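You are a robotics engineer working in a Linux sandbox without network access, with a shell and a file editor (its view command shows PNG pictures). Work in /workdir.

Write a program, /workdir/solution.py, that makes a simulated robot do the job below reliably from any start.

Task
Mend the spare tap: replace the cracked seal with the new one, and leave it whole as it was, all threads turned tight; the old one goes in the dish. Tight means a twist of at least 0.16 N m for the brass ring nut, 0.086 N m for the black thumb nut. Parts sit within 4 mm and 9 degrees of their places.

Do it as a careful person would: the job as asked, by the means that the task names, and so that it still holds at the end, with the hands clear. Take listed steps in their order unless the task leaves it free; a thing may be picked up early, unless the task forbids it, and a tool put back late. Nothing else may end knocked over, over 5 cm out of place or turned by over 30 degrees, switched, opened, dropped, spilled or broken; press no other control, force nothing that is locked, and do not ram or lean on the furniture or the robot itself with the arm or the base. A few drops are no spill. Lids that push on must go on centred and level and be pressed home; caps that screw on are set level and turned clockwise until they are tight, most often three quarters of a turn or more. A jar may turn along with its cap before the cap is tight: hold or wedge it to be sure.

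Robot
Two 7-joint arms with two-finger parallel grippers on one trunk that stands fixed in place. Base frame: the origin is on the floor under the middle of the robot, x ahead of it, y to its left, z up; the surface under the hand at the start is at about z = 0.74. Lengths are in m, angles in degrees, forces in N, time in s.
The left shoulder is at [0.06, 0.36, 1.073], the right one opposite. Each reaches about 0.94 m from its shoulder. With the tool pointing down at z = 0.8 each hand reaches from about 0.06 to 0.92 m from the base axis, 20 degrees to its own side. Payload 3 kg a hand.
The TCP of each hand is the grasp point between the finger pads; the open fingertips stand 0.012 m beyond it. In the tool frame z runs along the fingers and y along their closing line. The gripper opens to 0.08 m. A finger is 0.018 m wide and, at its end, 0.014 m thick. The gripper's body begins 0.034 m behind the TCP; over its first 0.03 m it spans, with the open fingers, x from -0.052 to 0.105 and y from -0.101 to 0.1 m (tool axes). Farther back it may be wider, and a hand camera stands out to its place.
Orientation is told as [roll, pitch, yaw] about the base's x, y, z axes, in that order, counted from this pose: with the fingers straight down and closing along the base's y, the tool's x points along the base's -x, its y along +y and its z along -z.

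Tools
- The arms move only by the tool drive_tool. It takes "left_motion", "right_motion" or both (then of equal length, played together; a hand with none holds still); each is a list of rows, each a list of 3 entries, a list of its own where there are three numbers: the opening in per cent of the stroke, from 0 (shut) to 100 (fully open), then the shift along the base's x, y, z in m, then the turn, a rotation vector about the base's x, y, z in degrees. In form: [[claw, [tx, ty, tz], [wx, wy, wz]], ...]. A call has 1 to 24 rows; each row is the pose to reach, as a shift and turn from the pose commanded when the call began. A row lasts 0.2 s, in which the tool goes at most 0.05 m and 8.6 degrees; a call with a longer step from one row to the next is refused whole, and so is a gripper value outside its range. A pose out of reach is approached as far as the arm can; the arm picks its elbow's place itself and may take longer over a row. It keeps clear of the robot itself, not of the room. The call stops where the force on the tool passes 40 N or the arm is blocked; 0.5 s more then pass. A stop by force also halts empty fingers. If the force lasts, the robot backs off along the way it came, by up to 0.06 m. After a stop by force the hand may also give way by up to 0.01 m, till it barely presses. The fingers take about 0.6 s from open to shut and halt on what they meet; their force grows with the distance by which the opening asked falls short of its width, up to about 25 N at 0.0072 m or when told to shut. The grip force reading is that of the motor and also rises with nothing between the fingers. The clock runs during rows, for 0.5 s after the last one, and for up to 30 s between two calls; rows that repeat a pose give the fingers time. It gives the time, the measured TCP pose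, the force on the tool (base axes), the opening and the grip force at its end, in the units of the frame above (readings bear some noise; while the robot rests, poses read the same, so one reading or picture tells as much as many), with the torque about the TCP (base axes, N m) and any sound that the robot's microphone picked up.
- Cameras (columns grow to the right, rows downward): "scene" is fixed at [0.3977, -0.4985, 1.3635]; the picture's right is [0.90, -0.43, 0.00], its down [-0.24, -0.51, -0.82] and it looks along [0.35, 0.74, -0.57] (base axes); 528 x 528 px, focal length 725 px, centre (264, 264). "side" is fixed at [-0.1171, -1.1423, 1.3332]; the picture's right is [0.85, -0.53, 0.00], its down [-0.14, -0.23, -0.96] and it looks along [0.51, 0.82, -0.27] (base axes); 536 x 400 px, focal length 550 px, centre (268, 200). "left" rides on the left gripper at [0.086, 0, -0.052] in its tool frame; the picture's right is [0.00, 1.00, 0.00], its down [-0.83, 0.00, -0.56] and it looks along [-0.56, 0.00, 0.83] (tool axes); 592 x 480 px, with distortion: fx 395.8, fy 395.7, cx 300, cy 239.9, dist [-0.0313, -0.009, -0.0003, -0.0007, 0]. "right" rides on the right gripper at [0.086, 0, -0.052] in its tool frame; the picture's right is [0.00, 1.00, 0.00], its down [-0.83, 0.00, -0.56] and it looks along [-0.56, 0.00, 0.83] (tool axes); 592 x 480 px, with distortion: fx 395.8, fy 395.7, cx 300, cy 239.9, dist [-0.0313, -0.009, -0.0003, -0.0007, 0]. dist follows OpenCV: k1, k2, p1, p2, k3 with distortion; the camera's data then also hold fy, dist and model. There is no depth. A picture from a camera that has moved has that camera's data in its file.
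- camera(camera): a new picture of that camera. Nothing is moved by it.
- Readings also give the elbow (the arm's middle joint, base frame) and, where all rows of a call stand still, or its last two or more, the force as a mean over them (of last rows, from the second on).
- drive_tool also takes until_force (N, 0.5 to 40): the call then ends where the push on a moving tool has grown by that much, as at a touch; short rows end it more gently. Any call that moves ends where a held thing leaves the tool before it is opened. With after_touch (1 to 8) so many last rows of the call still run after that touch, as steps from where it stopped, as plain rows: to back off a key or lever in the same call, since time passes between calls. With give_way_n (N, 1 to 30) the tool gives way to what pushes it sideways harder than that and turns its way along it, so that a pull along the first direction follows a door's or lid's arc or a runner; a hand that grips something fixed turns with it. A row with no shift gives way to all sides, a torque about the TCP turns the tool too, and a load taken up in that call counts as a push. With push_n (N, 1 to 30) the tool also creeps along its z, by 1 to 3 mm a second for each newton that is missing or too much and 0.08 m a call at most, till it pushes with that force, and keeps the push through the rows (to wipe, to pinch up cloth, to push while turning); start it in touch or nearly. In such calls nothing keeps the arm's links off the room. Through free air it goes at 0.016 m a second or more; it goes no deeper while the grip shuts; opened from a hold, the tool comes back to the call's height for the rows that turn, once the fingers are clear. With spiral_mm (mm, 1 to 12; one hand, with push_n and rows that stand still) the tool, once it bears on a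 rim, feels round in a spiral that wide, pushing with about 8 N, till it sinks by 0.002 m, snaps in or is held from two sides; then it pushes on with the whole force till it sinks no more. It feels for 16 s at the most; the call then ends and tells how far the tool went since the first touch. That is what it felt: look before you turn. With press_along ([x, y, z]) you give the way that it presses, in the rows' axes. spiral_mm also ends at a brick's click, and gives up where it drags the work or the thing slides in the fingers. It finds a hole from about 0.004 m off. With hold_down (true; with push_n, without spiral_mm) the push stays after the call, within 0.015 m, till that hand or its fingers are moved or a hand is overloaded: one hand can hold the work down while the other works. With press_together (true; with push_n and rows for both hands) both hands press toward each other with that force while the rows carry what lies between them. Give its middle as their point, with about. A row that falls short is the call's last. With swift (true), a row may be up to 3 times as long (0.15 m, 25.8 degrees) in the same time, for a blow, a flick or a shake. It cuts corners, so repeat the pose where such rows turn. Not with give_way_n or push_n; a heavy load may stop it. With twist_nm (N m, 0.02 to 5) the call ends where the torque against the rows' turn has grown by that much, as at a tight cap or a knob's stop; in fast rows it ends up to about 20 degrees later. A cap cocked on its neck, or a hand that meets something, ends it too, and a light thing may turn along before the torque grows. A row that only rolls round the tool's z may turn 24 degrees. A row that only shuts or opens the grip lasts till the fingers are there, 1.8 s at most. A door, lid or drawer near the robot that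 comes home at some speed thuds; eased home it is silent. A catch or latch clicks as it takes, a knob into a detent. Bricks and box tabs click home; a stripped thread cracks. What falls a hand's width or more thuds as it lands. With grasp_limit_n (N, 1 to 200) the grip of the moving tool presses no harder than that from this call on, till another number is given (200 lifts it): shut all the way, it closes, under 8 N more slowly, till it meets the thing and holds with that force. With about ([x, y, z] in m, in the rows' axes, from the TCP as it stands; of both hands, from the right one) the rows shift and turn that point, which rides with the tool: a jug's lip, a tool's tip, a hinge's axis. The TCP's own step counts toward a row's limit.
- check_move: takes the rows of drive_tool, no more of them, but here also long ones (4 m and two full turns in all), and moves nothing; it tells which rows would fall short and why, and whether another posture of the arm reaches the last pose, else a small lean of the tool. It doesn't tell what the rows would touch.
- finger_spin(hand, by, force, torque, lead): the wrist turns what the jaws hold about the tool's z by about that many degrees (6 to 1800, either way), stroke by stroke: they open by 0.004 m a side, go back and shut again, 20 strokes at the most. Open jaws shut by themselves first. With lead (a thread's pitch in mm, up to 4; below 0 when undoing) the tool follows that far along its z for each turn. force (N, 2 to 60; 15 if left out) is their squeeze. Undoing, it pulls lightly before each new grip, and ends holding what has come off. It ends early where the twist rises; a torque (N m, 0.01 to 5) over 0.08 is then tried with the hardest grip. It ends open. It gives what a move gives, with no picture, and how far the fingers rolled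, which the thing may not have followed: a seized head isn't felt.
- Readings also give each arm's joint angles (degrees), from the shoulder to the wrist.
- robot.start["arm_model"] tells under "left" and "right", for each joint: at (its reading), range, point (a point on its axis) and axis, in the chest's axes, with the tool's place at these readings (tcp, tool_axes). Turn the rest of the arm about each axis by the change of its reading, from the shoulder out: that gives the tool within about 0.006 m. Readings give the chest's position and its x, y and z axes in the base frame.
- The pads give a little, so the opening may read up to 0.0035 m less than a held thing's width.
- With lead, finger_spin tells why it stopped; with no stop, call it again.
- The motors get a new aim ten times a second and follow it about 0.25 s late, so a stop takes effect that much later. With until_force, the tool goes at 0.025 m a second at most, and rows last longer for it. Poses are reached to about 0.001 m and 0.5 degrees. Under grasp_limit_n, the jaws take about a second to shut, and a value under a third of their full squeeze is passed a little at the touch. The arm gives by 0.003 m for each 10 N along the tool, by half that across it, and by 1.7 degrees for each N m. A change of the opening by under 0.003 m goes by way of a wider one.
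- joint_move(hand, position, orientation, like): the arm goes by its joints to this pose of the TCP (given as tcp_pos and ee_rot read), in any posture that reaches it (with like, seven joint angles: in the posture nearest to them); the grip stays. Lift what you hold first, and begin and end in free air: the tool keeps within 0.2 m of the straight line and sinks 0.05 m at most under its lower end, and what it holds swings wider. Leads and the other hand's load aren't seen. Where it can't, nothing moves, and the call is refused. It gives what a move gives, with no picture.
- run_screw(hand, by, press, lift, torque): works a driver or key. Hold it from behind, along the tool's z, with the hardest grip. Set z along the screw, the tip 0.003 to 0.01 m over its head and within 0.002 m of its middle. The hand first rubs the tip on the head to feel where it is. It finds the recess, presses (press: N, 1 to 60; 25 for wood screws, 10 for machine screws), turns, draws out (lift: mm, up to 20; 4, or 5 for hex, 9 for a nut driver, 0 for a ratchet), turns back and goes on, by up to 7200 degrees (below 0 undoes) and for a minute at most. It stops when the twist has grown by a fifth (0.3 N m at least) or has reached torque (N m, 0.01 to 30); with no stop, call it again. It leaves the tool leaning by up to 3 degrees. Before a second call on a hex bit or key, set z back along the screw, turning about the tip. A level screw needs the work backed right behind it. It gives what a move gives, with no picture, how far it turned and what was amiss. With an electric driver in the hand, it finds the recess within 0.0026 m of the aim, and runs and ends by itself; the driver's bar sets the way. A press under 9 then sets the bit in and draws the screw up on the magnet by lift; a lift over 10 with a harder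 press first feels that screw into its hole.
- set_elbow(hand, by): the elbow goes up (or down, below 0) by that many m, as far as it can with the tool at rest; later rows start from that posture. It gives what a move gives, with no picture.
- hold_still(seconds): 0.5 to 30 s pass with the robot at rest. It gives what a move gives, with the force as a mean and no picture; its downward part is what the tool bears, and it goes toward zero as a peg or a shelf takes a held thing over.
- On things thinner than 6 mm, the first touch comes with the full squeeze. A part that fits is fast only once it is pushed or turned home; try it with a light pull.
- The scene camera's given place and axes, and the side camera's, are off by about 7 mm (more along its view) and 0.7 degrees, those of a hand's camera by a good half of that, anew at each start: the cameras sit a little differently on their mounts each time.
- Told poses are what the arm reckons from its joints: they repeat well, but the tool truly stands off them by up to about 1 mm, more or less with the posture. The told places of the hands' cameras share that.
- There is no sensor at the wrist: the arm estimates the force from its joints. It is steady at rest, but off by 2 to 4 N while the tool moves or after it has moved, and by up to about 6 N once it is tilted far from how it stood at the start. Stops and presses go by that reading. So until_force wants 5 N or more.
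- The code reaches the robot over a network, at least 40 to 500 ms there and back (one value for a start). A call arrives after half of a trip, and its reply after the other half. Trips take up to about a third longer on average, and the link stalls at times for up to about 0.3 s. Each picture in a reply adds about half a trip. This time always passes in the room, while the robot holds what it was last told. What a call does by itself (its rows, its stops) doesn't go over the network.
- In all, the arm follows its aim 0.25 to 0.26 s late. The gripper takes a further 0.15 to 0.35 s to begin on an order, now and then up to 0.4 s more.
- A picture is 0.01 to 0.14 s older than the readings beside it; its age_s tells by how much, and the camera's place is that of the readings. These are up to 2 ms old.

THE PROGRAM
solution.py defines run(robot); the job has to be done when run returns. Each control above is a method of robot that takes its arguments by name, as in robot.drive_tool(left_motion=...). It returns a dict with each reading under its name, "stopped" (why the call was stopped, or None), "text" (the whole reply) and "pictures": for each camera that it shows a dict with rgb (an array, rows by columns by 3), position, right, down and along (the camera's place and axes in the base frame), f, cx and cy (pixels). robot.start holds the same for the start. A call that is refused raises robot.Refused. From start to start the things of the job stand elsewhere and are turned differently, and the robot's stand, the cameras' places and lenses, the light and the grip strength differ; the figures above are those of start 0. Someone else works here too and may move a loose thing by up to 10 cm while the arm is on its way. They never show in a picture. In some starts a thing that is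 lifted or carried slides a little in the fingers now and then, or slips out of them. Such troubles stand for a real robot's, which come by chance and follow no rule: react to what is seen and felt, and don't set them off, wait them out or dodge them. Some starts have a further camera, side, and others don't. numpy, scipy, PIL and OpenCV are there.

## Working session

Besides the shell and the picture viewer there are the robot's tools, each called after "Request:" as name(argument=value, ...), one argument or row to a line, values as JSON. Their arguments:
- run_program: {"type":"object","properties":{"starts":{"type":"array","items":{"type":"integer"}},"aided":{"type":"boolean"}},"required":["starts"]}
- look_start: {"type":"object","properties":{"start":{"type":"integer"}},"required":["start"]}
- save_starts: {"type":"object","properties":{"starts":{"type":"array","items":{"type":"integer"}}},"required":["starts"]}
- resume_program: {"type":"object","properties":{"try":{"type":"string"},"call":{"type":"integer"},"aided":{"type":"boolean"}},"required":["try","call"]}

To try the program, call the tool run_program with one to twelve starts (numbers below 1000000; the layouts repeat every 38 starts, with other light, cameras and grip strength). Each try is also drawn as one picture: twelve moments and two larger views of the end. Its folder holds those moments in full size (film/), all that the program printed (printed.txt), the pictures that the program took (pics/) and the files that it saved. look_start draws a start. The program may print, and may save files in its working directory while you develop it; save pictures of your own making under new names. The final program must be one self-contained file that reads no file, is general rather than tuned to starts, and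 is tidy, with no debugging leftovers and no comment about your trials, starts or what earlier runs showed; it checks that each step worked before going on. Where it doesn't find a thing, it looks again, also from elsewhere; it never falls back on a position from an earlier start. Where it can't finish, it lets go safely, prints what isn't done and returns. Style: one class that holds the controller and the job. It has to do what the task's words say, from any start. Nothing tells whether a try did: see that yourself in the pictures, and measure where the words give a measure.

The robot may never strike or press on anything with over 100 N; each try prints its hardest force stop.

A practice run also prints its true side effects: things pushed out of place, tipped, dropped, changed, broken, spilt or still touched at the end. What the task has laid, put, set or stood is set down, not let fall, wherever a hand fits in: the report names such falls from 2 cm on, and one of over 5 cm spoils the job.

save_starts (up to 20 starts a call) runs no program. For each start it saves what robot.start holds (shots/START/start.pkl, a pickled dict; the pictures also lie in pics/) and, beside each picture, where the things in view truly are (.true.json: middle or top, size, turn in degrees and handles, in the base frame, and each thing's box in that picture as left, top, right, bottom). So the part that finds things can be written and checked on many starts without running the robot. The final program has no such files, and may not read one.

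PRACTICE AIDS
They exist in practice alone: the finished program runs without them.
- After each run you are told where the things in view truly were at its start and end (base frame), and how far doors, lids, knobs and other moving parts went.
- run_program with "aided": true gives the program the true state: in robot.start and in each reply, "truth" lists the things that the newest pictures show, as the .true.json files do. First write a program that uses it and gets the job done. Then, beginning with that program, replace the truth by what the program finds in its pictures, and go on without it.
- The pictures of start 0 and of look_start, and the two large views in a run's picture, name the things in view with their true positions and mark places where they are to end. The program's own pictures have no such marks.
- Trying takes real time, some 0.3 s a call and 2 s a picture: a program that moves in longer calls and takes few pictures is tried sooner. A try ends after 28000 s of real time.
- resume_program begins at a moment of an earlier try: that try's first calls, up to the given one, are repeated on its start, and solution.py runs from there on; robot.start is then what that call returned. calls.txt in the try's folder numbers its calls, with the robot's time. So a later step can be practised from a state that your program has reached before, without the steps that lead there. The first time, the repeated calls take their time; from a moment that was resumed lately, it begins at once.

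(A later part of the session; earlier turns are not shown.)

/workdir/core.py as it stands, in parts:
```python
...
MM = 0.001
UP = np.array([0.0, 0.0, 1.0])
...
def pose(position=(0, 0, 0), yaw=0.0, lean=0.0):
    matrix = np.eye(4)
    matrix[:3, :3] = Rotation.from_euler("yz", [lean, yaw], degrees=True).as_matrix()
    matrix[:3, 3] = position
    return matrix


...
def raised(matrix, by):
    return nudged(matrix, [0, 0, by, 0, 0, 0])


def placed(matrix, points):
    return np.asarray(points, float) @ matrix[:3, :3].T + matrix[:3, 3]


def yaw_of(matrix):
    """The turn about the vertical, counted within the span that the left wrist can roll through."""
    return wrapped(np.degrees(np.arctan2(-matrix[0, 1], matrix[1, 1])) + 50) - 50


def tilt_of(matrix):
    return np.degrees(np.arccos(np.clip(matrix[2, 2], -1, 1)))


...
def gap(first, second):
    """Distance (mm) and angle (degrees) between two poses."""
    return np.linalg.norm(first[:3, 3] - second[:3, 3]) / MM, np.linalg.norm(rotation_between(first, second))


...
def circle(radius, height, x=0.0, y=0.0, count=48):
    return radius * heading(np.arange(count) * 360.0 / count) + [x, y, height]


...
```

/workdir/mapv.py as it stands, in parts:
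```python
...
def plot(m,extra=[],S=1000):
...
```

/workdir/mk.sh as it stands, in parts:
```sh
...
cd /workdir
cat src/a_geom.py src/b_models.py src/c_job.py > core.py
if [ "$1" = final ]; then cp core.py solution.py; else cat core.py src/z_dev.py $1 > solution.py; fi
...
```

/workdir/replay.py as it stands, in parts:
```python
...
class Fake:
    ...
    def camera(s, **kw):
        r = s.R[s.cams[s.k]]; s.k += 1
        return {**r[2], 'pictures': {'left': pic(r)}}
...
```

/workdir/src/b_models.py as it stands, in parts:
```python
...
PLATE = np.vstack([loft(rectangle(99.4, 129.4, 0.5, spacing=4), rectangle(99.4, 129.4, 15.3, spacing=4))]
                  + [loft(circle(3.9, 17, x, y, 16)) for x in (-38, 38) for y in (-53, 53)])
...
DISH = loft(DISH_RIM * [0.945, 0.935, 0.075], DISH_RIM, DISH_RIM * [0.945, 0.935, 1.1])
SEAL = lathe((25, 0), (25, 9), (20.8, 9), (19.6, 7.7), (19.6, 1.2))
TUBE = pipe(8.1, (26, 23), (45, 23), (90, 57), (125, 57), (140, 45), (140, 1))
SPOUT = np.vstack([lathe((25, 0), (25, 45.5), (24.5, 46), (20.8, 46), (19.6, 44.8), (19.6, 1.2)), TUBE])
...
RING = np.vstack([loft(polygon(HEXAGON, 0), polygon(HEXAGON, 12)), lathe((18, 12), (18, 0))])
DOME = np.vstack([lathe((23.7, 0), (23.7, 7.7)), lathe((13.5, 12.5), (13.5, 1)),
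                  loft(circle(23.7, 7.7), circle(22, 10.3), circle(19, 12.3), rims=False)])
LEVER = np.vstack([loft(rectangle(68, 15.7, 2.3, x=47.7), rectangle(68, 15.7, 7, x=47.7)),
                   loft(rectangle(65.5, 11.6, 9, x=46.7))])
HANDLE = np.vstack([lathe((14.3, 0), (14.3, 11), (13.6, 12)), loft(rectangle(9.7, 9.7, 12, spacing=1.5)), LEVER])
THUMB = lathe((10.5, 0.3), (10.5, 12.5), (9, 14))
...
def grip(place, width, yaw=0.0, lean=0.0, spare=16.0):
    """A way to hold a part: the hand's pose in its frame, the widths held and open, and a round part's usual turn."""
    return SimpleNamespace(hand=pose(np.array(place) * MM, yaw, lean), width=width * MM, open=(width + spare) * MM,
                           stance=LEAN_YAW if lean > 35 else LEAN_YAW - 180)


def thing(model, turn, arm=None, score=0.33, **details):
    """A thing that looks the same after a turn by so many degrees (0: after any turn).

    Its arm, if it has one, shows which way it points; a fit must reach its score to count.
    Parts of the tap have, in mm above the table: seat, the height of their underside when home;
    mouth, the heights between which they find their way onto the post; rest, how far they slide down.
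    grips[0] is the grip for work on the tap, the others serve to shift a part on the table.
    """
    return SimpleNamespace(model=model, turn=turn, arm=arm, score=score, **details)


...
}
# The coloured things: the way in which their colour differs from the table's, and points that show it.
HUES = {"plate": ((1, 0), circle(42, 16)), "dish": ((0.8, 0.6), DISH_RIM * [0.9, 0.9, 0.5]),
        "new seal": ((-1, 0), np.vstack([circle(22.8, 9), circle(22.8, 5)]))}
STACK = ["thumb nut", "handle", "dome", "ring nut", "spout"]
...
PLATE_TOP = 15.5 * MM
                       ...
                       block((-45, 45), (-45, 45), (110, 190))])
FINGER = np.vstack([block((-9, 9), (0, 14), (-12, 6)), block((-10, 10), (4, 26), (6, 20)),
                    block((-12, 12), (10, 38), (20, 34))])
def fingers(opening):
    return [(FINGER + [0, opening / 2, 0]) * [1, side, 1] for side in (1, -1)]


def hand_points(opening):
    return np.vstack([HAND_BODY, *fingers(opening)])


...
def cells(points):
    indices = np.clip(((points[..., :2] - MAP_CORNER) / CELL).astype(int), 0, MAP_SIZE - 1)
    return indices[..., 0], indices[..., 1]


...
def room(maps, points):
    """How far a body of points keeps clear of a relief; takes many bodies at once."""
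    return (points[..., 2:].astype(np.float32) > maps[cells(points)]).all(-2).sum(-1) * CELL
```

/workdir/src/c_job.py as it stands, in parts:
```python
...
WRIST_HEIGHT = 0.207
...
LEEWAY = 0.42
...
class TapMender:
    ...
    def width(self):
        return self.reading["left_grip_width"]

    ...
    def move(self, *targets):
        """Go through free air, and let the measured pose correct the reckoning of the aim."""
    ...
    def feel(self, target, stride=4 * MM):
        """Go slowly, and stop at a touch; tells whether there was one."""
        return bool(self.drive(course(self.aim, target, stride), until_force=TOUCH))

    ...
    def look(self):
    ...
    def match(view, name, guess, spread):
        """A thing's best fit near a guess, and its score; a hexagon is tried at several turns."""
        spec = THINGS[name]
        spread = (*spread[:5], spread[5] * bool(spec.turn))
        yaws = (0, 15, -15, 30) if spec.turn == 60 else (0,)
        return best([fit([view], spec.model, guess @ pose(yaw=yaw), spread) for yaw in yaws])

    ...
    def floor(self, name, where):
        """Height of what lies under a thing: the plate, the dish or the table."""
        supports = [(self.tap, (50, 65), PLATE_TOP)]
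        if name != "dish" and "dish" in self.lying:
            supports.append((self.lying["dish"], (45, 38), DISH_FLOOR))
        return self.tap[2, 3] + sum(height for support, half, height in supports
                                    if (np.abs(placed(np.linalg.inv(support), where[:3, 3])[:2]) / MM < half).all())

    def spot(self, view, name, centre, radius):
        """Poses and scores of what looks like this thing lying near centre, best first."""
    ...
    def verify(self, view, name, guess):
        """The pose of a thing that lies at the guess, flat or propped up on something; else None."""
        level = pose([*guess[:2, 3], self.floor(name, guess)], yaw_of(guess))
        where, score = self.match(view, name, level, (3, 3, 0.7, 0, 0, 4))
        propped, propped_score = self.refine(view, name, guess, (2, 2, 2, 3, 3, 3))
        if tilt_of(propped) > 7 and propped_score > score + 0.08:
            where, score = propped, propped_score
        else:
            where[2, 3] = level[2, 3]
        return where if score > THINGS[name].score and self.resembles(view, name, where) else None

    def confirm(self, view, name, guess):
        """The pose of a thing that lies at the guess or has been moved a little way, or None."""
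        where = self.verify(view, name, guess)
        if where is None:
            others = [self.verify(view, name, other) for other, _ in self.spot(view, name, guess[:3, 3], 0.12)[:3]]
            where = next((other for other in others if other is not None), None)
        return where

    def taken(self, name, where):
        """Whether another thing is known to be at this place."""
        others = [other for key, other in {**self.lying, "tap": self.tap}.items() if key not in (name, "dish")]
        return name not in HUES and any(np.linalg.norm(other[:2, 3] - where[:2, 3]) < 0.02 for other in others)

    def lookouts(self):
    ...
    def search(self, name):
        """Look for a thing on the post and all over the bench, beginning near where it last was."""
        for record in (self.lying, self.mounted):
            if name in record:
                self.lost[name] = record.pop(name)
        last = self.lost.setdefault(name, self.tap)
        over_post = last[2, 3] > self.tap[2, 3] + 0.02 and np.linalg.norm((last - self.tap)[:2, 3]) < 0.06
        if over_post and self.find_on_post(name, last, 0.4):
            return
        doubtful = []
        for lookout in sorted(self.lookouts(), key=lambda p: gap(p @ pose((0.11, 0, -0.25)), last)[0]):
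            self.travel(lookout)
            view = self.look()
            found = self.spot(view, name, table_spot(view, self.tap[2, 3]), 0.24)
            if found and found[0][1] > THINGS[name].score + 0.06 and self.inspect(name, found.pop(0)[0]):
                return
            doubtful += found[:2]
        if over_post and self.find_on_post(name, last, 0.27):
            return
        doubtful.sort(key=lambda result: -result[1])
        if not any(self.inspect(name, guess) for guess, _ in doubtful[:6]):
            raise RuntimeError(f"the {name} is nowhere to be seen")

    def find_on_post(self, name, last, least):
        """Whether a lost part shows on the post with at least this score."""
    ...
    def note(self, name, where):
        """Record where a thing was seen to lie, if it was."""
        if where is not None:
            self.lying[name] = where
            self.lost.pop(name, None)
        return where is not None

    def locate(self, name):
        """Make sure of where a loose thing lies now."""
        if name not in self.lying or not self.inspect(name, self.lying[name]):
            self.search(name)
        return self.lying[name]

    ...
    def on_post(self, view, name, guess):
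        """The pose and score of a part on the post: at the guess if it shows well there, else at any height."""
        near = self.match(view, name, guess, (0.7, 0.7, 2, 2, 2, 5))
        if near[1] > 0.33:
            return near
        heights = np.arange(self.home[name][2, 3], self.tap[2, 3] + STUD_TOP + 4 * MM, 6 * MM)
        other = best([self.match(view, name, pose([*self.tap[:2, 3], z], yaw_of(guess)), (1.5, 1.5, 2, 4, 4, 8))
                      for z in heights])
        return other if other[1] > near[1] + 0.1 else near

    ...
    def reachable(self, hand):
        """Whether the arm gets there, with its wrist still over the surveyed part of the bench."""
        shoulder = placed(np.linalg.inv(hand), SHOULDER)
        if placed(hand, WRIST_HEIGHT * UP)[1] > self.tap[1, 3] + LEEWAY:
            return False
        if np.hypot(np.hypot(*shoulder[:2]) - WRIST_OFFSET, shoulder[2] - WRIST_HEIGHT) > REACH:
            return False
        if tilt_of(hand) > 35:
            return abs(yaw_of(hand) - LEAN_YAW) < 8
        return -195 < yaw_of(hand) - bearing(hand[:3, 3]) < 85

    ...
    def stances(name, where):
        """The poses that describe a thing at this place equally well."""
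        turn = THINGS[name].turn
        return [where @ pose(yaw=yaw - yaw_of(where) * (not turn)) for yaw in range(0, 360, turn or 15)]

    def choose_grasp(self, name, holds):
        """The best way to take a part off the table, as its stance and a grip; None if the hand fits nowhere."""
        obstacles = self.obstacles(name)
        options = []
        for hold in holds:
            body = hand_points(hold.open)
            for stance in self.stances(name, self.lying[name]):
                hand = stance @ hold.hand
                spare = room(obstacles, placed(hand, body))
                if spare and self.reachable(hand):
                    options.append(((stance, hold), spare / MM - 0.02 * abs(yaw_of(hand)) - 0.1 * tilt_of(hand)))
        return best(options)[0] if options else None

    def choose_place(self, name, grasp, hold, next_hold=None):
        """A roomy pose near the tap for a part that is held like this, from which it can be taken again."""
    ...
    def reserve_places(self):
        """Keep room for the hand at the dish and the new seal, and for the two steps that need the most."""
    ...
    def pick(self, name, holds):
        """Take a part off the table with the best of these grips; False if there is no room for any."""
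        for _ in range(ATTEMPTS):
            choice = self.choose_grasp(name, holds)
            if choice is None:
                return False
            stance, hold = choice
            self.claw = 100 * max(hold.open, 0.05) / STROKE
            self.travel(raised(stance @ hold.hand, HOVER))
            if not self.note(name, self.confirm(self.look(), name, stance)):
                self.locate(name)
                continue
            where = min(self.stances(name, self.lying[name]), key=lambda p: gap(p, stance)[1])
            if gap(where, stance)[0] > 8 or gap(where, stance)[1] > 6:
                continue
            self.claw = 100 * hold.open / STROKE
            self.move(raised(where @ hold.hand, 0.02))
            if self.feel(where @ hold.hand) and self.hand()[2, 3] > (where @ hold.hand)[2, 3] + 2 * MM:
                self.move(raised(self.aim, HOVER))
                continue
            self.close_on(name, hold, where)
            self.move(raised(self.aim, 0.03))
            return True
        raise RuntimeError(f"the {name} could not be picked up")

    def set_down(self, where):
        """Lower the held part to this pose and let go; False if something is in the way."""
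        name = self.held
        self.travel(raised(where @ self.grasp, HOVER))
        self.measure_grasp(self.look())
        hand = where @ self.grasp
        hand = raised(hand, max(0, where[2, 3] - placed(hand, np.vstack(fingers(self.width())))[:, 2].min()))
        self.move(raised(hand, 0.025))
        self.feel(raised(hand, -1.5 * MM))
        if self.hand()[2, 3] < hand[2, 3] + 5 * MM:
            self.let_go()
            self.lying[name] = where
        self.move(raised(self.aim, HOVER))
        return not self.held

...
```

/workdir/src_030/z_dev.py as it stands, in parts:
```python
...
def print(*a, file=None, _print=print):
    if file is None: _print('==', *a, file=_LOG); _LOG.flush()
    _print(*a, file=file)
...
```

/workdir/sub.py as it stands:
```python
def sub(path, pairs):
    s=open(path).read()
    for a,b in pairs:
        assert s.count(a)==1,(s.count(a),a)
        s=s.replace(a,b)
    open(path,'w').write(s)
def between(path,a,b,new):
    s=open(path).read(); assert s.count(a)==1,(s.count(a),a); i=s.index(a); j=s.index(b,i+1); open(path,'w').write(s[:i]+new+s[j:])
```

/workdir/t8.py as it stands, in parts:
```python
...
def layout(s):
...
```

View /workdir/tmp.png

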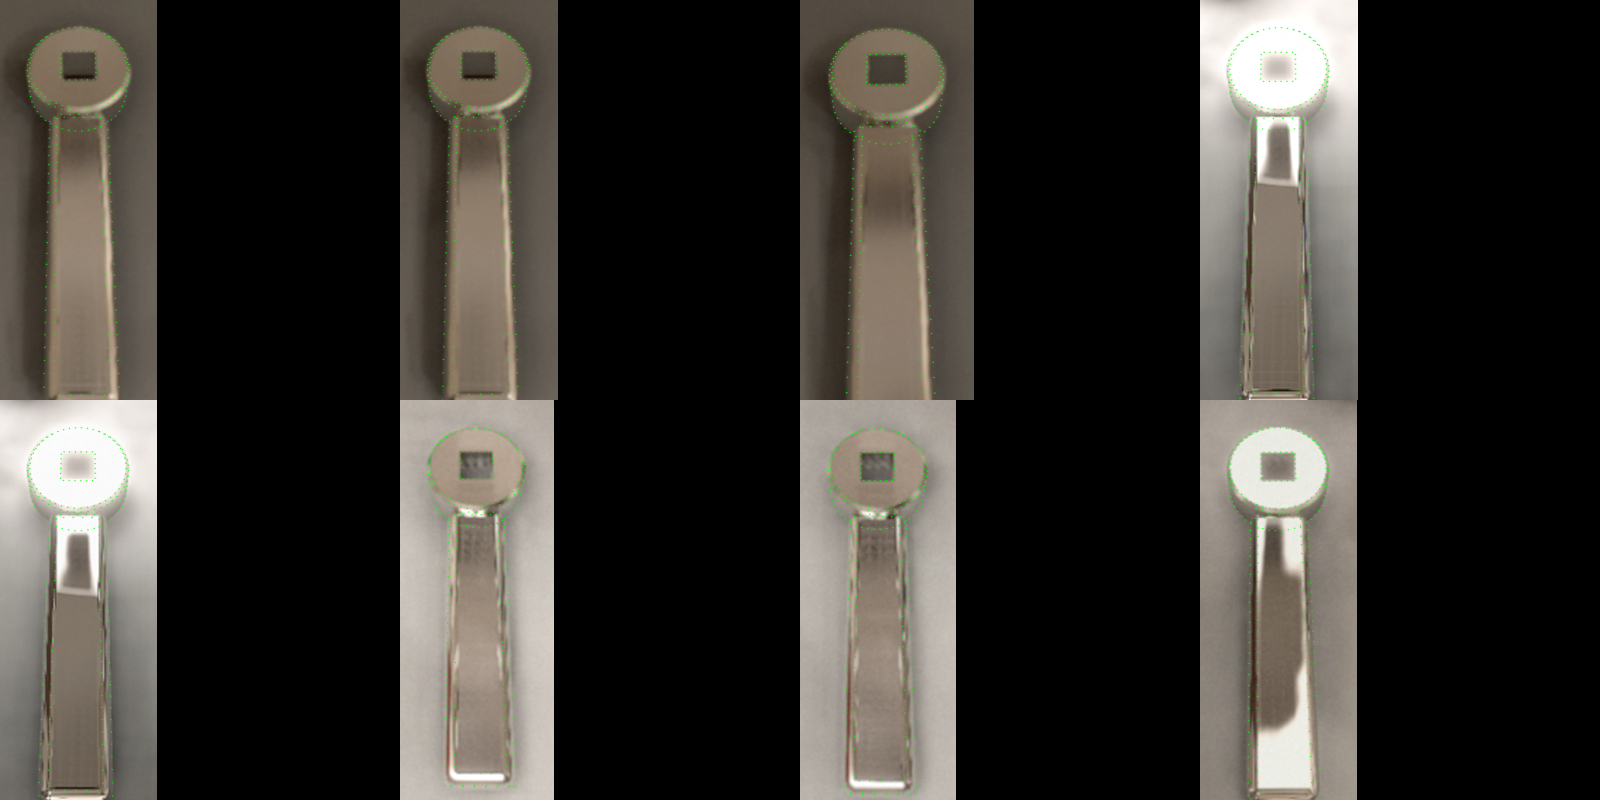

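```bash
cd /workdir && cat > t14.py <<'E'
import sys,re,glob,collections
S=collections.defaultdict(list)
for f in sum([glob.glob(f'/workdir/runs/{p}*/log.txt') for p in sys.argv[1:]], []):
    L=open(f).read().split('\n'); step=''
    for i,l in enumerate(L):
        if l.startswith('== '): 
            if not l.startswith('==   '): step=l[3:]
        m=re.match(r'#(\d+) \d+s move<(lower_onto_post|set_down)<\S+ left_=\d+ p\[.*?\] r\[(\S+) (\S+) (\S+)\]',l)
        if m and 'LOOK' in [x for x in L[:i] if x.startswith('#')][-1]:
            a,b=float(m[3]),float(m[4])
            if 'seal' in step and abs(b)>30: b-=50
            S[(step,m[2])].append((round((a*a+b*b)**.5,1),f.split('/')[3][9:],m[1]))
for k,v in sorted(S.items()):
    v.sort(); print(k,len(v),v[len(v)//2][0],v[-3:])
E
python3 t14.py 030 032
```

```text
('Not done: take off the ring nut; take off the spout; take off the old seal; put the old seal in the dish; fit the new seal; fit the spout; fit the ring nut; fit the dome; fit the handle; fit the thumb nut', 'set_down') 4 1.4 [(1.4, '2', '119'), (1.4, '2', '140'), (1.5, '2', '133')]
('fit the dome', 'lower_onto_post') 11 0.4 [(0.5, '33', '231'), (0.6, '16', '238'), (0.6, '24', '246')]
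('fit the handle', 'lower_onto_post') 11 0.5 [(0.6, '24', '279'), (0.7, '21', '242'), (0.9, '5', '232')]
('fit the new seal', 'lower_onto_post') 14 0.2 [(0.6, '74', '174'), (2.4, '19', '166'), (4.0, '5', '144')]
('fit the new seal', 'set_down') 11 0.8 [(18.2, '19', '143'), (18.2, '24', '161'), (19.4, '17', '146')]
('fit the ring nut', 'lower_onto_post') 11 0.2 [(0.3, '21', '189'), (0.4, '16', '201'), (0.4, '33', '194')]
('fit the spout', 'lower_onto_post') 11 0.4 [(0.6, '24', '193'), (0.6, '33', '177'), (0.6, '74', '192')]
('fit the thumb nut', 'lower_onto_post') 11 0.4 [(0.5, '17', '279'), (0.5, '21', '259'), (0.5, '33', '265')]
('put the old seal in the dish', 'set_down') 13 0.4 [(0.6, '18', '131'), (0.7, '0', '128'), (1.0, '15', '129')]
('take off the dome', 'set_down') 22 0.4 [(0.6, '21', '68'), (0.6, '37', '82'), (0.6, '5', '68')]
('take off the handle', 'set_down') 22 0.5 [(1.3, '0', '55'), (1.3, '13', '55'), (2.4, '16', '55')]
('take off the old seal', 'set_down') 13 0.2 [(0.4, '18', '115'), (0.4, '33', '113'), (1.1, '5', '112')]
('take off the ring nut', 'set_down') 22 0.7 [(1.6, '2', '101'), (1.7, '2', '95'), (1.8, '0', '84')]
('take off the spout', 'set_down') 18 0.8 [(1.1, '13', '98'), (1.1, '5', '97'), (1.2, '15', '98')]
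('take off the thumb nut', 'set_down') 22 0.2 [(1.1, '15', '42'), (1.4, '8', '42'), (1.6, '0', '42')]
```

```bash
cd /workdir && cp -r src src_032 && python3 - <<'E'
from sub import *
between('src/b_models.py','def thing(','# The coloured things','''def leaning(place, width, yaws=(0,), spare=12.0):
    """Upright and leaning grips at a place of a part, to get it out of a tight spot."""
    return [grip(np.add(place, (0, 0, 3 * bool(lean))), width, yaw, lean, spare)
            for lean in (0, 18, -18, 30, -30) for yaw in yaws]


def thing(model, turn, arm=None, score=0.33, **details):
    """A thing that looks the same after a turn by so many degrees (0: after any turn).

    Its arm, if it has one, shows which way it points; a fit must reach its score to count.
    Parts of the tap have, in mm above the table: seat, the height of their underside when home;
    mouth, the heights between which they find their way onto the post; rest, how far they slide down.
    grips[0] is the grip for work on the tap, the others serve to shift a part on the table.
    """
    return SimpleNamespace(model=model, turn=turn, arm=arm, score=score, **details)


RIM_GRIP = grip((0, 21.5, 14), 7.0, spare=9)
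SEAL_GRIPS = [grip((5, 0, 16), 48.7, lean=50), *leaning((0, 0, 14), 48.7, spare=16),
              *leaning((0, 21.5, 14), 7.0, (0, 180), 9)]
SPOUT_GRIPS = [grip((55, 0, 32), 16.8, spare=22), *leaning((55, 0, 32), 16.8, (0, 180)),
               *leaning((41, 0, 24), 16.8, (0, 180)), *leaning((21.5, 0, 46), 7.0, (90, -90))]
RING_GRIPS = [grip((0, 0, 14), 44.5, spare=22), *leaning((0, 0, 14), 44.5), *leaning((0, 19, 14), 6.5, (0, 180), 9)]
DOME_GRIPS = [grip((0, 0, 14), 46.2), *leaning((0, 0, 14), 46.2), *leaning((0, 16.8, 14), 13.0, (0, 180), 6)]
HANDLE_GRIPS = [grip((0, 0, 14), 27.2, yaw=180), *leaning((0, 0, 14), 27.2, (0, 180, 30, -30, 150, -150)),
                *leaning((35, 0, 14), 15.0, (0, 180)), *leaning((65, 0, 14), 15.0, (0, 180))]
THUMB_GRIPS = [grip((0, 0, 14.5), 20.0), *leaning((0, 0, 14.5), 20.0)]
THINGS = {
    "plate": thing(PLATE, 180),
    "dish": thing(DISH, 180),
    "old seal": thing(SEAL, 0, seat=31, mouth=(88, 82.5), rest=31, grips=SEAL_GRIPS),
    "new seal": thing(SEAL, 0, seat=31, mouth=(88, 82.5), rest=31, grips=SEAL_GRIPS),
    "spout": thing(SPOUT, 360, TUBE, seat=40, mouth=(88, 82), rest=40, grips=SPOUT_GRIPS),
    "ring nut": thing(RING, 60, seat=86, mouth=(100, 94.5), rest=95, grips=RING_GRIPS, pitch=1.5, twist=0.3),
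    "dome": thing(DOME, 0, score=0.37, seat=98, mouth=(108, 102), rest=98, grips=DOME_GRIPS),
    "handle": thing(HANDLE, 360, LEVER, score=0.3, seat=112, mouth=(124.5, 118), rest=112.5, grips=HANDLE_GRIPS),
    "thumb nut": thing(THUMB, 0, score=0.42, seat=124, mouth=(135, 129.5), rest=130, grips=THUMB_GRIPS,
                       pitch=1.0, twist=0.16),
}
''')
sub('src/b_models.py',[('''FINGER = np.vstack(''','''CAMERA_EDGE = np.array([-106, 0, 34]) * MM
FINGER = np.vstack(''')])
sub('src/c_job.py',[
('''        if tilt_of(propped) > 7 and propped_score > score + 0.08:
''','''        sunk = placed(propped, THINGS[name].model[:, :3])[:, 2].min() < self.tap[2, 3] - 3 * MM
        if tilt_of(propped) > 7 and propped_score > score + 0.08 and not sunk:
'''),
('''        """Whether another thing is known to be at this place."""
        others = [other for key, other in {**self.lying, "tap": self.tap}.items() if key not in (name, "dish")]
        return name not in HUES and any(np.linalg.norm(other[:2, 3] - where[:2, 3]) < 0.02 for other in others)
''','''        """Whether something else is known to be at this place, which a thing's own colour overrules."""
        others = [other for key, other in {**self.lying, "tap": self.tap}.items() if key not in (name, "dish")]
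        return name not in HUES and (self.ground.query(where[:2, 3])[0] > 0.065
                                     or any(np.linalg.norm((other - where)[:2, 3]) < 0.02 for other in others))
'''),
('return other if other[1] > near[1] + 0.1 else near','return other if other[1] > max(near[1], THINGS[name].score) + 0.1 else near'),
('self.find_on_post(name, last, 0.27)','self.find_on_post(name, last, 0.22)'),
('''        if placed(hand, WRIST_HEIGHT * UP)[1] > self.tap[1, 3] + LEEWAY:
            return False
''','''        wrist, camera = placed(hand, [WRIST_HEIGHT * UP, CAMERA_EDGE]) - self.tap[:3, 3]
        if wrist[1] > LEEWAY or wrist[0] > max(0.03, hand[0, 3] - self.tap[0, 3] + 0.01) or camera[2] < 5 * MM:
            return False
'''),
('''        obstacles = self.obstacles(name)
        options = []
        for hold in holds:
            body = hand_points(hold.open)
            for stance in self.stances(name, self.lying[name]):
                hand = stance @ hold.hand
                spare = room(obstacles, placed(hand, body))
                if spare and self.reachable(hand):
                    options.append(((stance, hold), spare / MM - 0.02 * abs(yaw_of(hand)) - 0.1 * tilt_of(hand)))
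''','''        on_plate = self.lying[name][2, 3] > self.tap[2, 3] + PLATE_TOP - 2 * MM
        obstacles = self.obstacles(name, "plate" if on_plate else None)
        options = []
        for rank, hold in enumerate(holds):
            body = hand_points(hold.open)
            for stance in self.stances(name, self.lying[name]):
                hand = stance @ hold.hand
                points = placed(hand, body)
                spare = room(obstacles, points)
                if spare and points[:, 2].min() > self.tap[2, 3] and self.reachable(hand):
                    effort = 0.02 * abs(yaw_of(hand)) + 0.1 * tilt_of(hand) + 0.4 * rank
                    options.append(((stance, hold), spare / MM - effort))
'''),
('''        """Take a part off the table with the best of these grips; False if there is no room for any."""
''','''        """Take a part off the table with the best of these grips; False if there is no room for any."""
        hidden = False
'''),
('''            if not self.note(name, self.confirm(self.look(), name, stance)):
                self.locate(name)
                continue
''','''            if not self.note(name, self.confirm(self.look(), name, stance)) and not hidden:
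                hidden = gap(self.locate(name), stance)[0] < 3
                continue
'''),
('''        hand = where @ self.grasp
        hand = raised(hand, max(0, where[2, 3] - placed(hand, np.vstack(fingers(self.width())))[:, 2].min()))
        self.move(raised(hand, 0.025))
        self.feel(raised(hand, -1.5 * MM))
''','''        hand = where @ self.grasp
        tips = placed(hand, np.vstack(fingers(self.hold.open)))[:, 2].min() - where[2, 3]
        hand = raised(hand, max(-1.5 * MM, 1.2 * MM - tips))
        self.move(raised(hand, 0.025))
        self.feel(hand)
'''),
('if self.hand()[2, 3] < hand[2, 3] + 5 * MM:','if self.hand()[2, 3] < hand[2, 3] + 6 * MM:'),
])
E
./mk.sh; cat > t15.py <<'E'
# share of landing places from which each part can be taken
import sys; sys.argv=['x']+sys.argv[1:]
from t8 import *
s=int(sys.argv[1]); m=layout(s); m.reserve_places(); rng=np.random.default_rng(0); ims=[]
for n in STACK+['old seal']:
    h=THINGS[n].grips[0]; m.mounted.pop(n); im=plot(m,S=1000); bad=tot=0; first=0
    ob=m.obstacles('plate'); obp=m.obstacles(); use={}
    while tot<130:
        p=m.tap[:3,3]+(np.r_[rng.uniform(-.22,.07),rng.uniform(-.2,.3),0] if tot%2 else np.r_[rng.uniform(-.09,.07),rng.uniform(-.11,.11),0]); w=pose(p,rng.uniform(0,360)); w[2,3]=m.floor(n,w)
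        pts=placed(w,THINGS[n].model[:,:3]); pts[:,2]+=0.003
        o=ob if w[2,3]>m.tap[2,3]+.01 else obp
        if not (pts[:,2]>o[cells(pts)][:,0]).all(): continue
        m.lying[n]=w; c=m.choose_grasp(n,THINGS[n].grips); tot+=1; bad+=c is None; m.lying.pop(n)
        k=-1 if c is None else [g is c[1] for g in THINGS[n].grips].index(True); use[k]=use.get(k,0)+1
        cv2.circle(im,(int((0.6-p[1])*1000),int((1.0-p[0])*1000)),4,(0,0,0) if c is None else (0,150,0),-1)
    print(n,bad,'/',tot,sorted(use.items()),flush=True); ims.append(im[100:460,150:750])
    m.lying[n]=m.choose_place(n,h.hand,h,RIM_GRIP if n=='old seal' else None)
cv2.imwrite('tmp.png',np.vstack([np.hstack(ims[:3]),np.hstack(ims[3:])]))
E
time python3 t15.py 0
```

```text
thumb nut 88 / 130 [(-1, 88), (0, 31), (2, 1), (3, 8), (4, 1), (5, 1)]
handle 44 / 130 [(-1, 44), (0, 20), (1, 13), (2, 1), (3, 3), (4, 1), (5, 6), (6, 3), (10, 1), (13, 1), (15, 2), (16, 1), (17, 2), (18, 2), (26, 1), (31, 1), (32, 7), (36, 6), (42, 5), (46, 7), (47, 1), (50, 2)]
dome 41 / 130 [(-1, 41), (0, 33), (3, 10), (5, 5), (6, 5), (7, 5), (9, 2), (10, 11), (11, 9), (13, 3), (15, 6)]
ring nut 45 / 130 [(-1, 45), (0, 29), (1, 3), (2, 1), (3, 7), (5, 4), (6, 4), (7, 10), (8, 3), (10, 7), (11, 9), (13, 3), (15, 5)]
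spout 13 / 130 [(-1, 13), (0, 14), (1, 2), (2, 41), (3, 6), (6, 5), (7, 5), (8, 1), (9, 1), (10, 1), (12, 2), (21, 9), (22, 11), (23, 1), (24, 1), (25, 5), (26, 6), (28, 1), (29, 3), (30, 2)]
old seal 28 / 130 [(-1, 28), (1, 31), (2, 1), (3, 6), (5, 9), (6, 18), (7, 16), (8, 4), (9, 1), (10, 7), (11, 1), (12, 2), (15, 6)]
real	1m14.968s
user	1m12.721s
sys	0m1.571s
```

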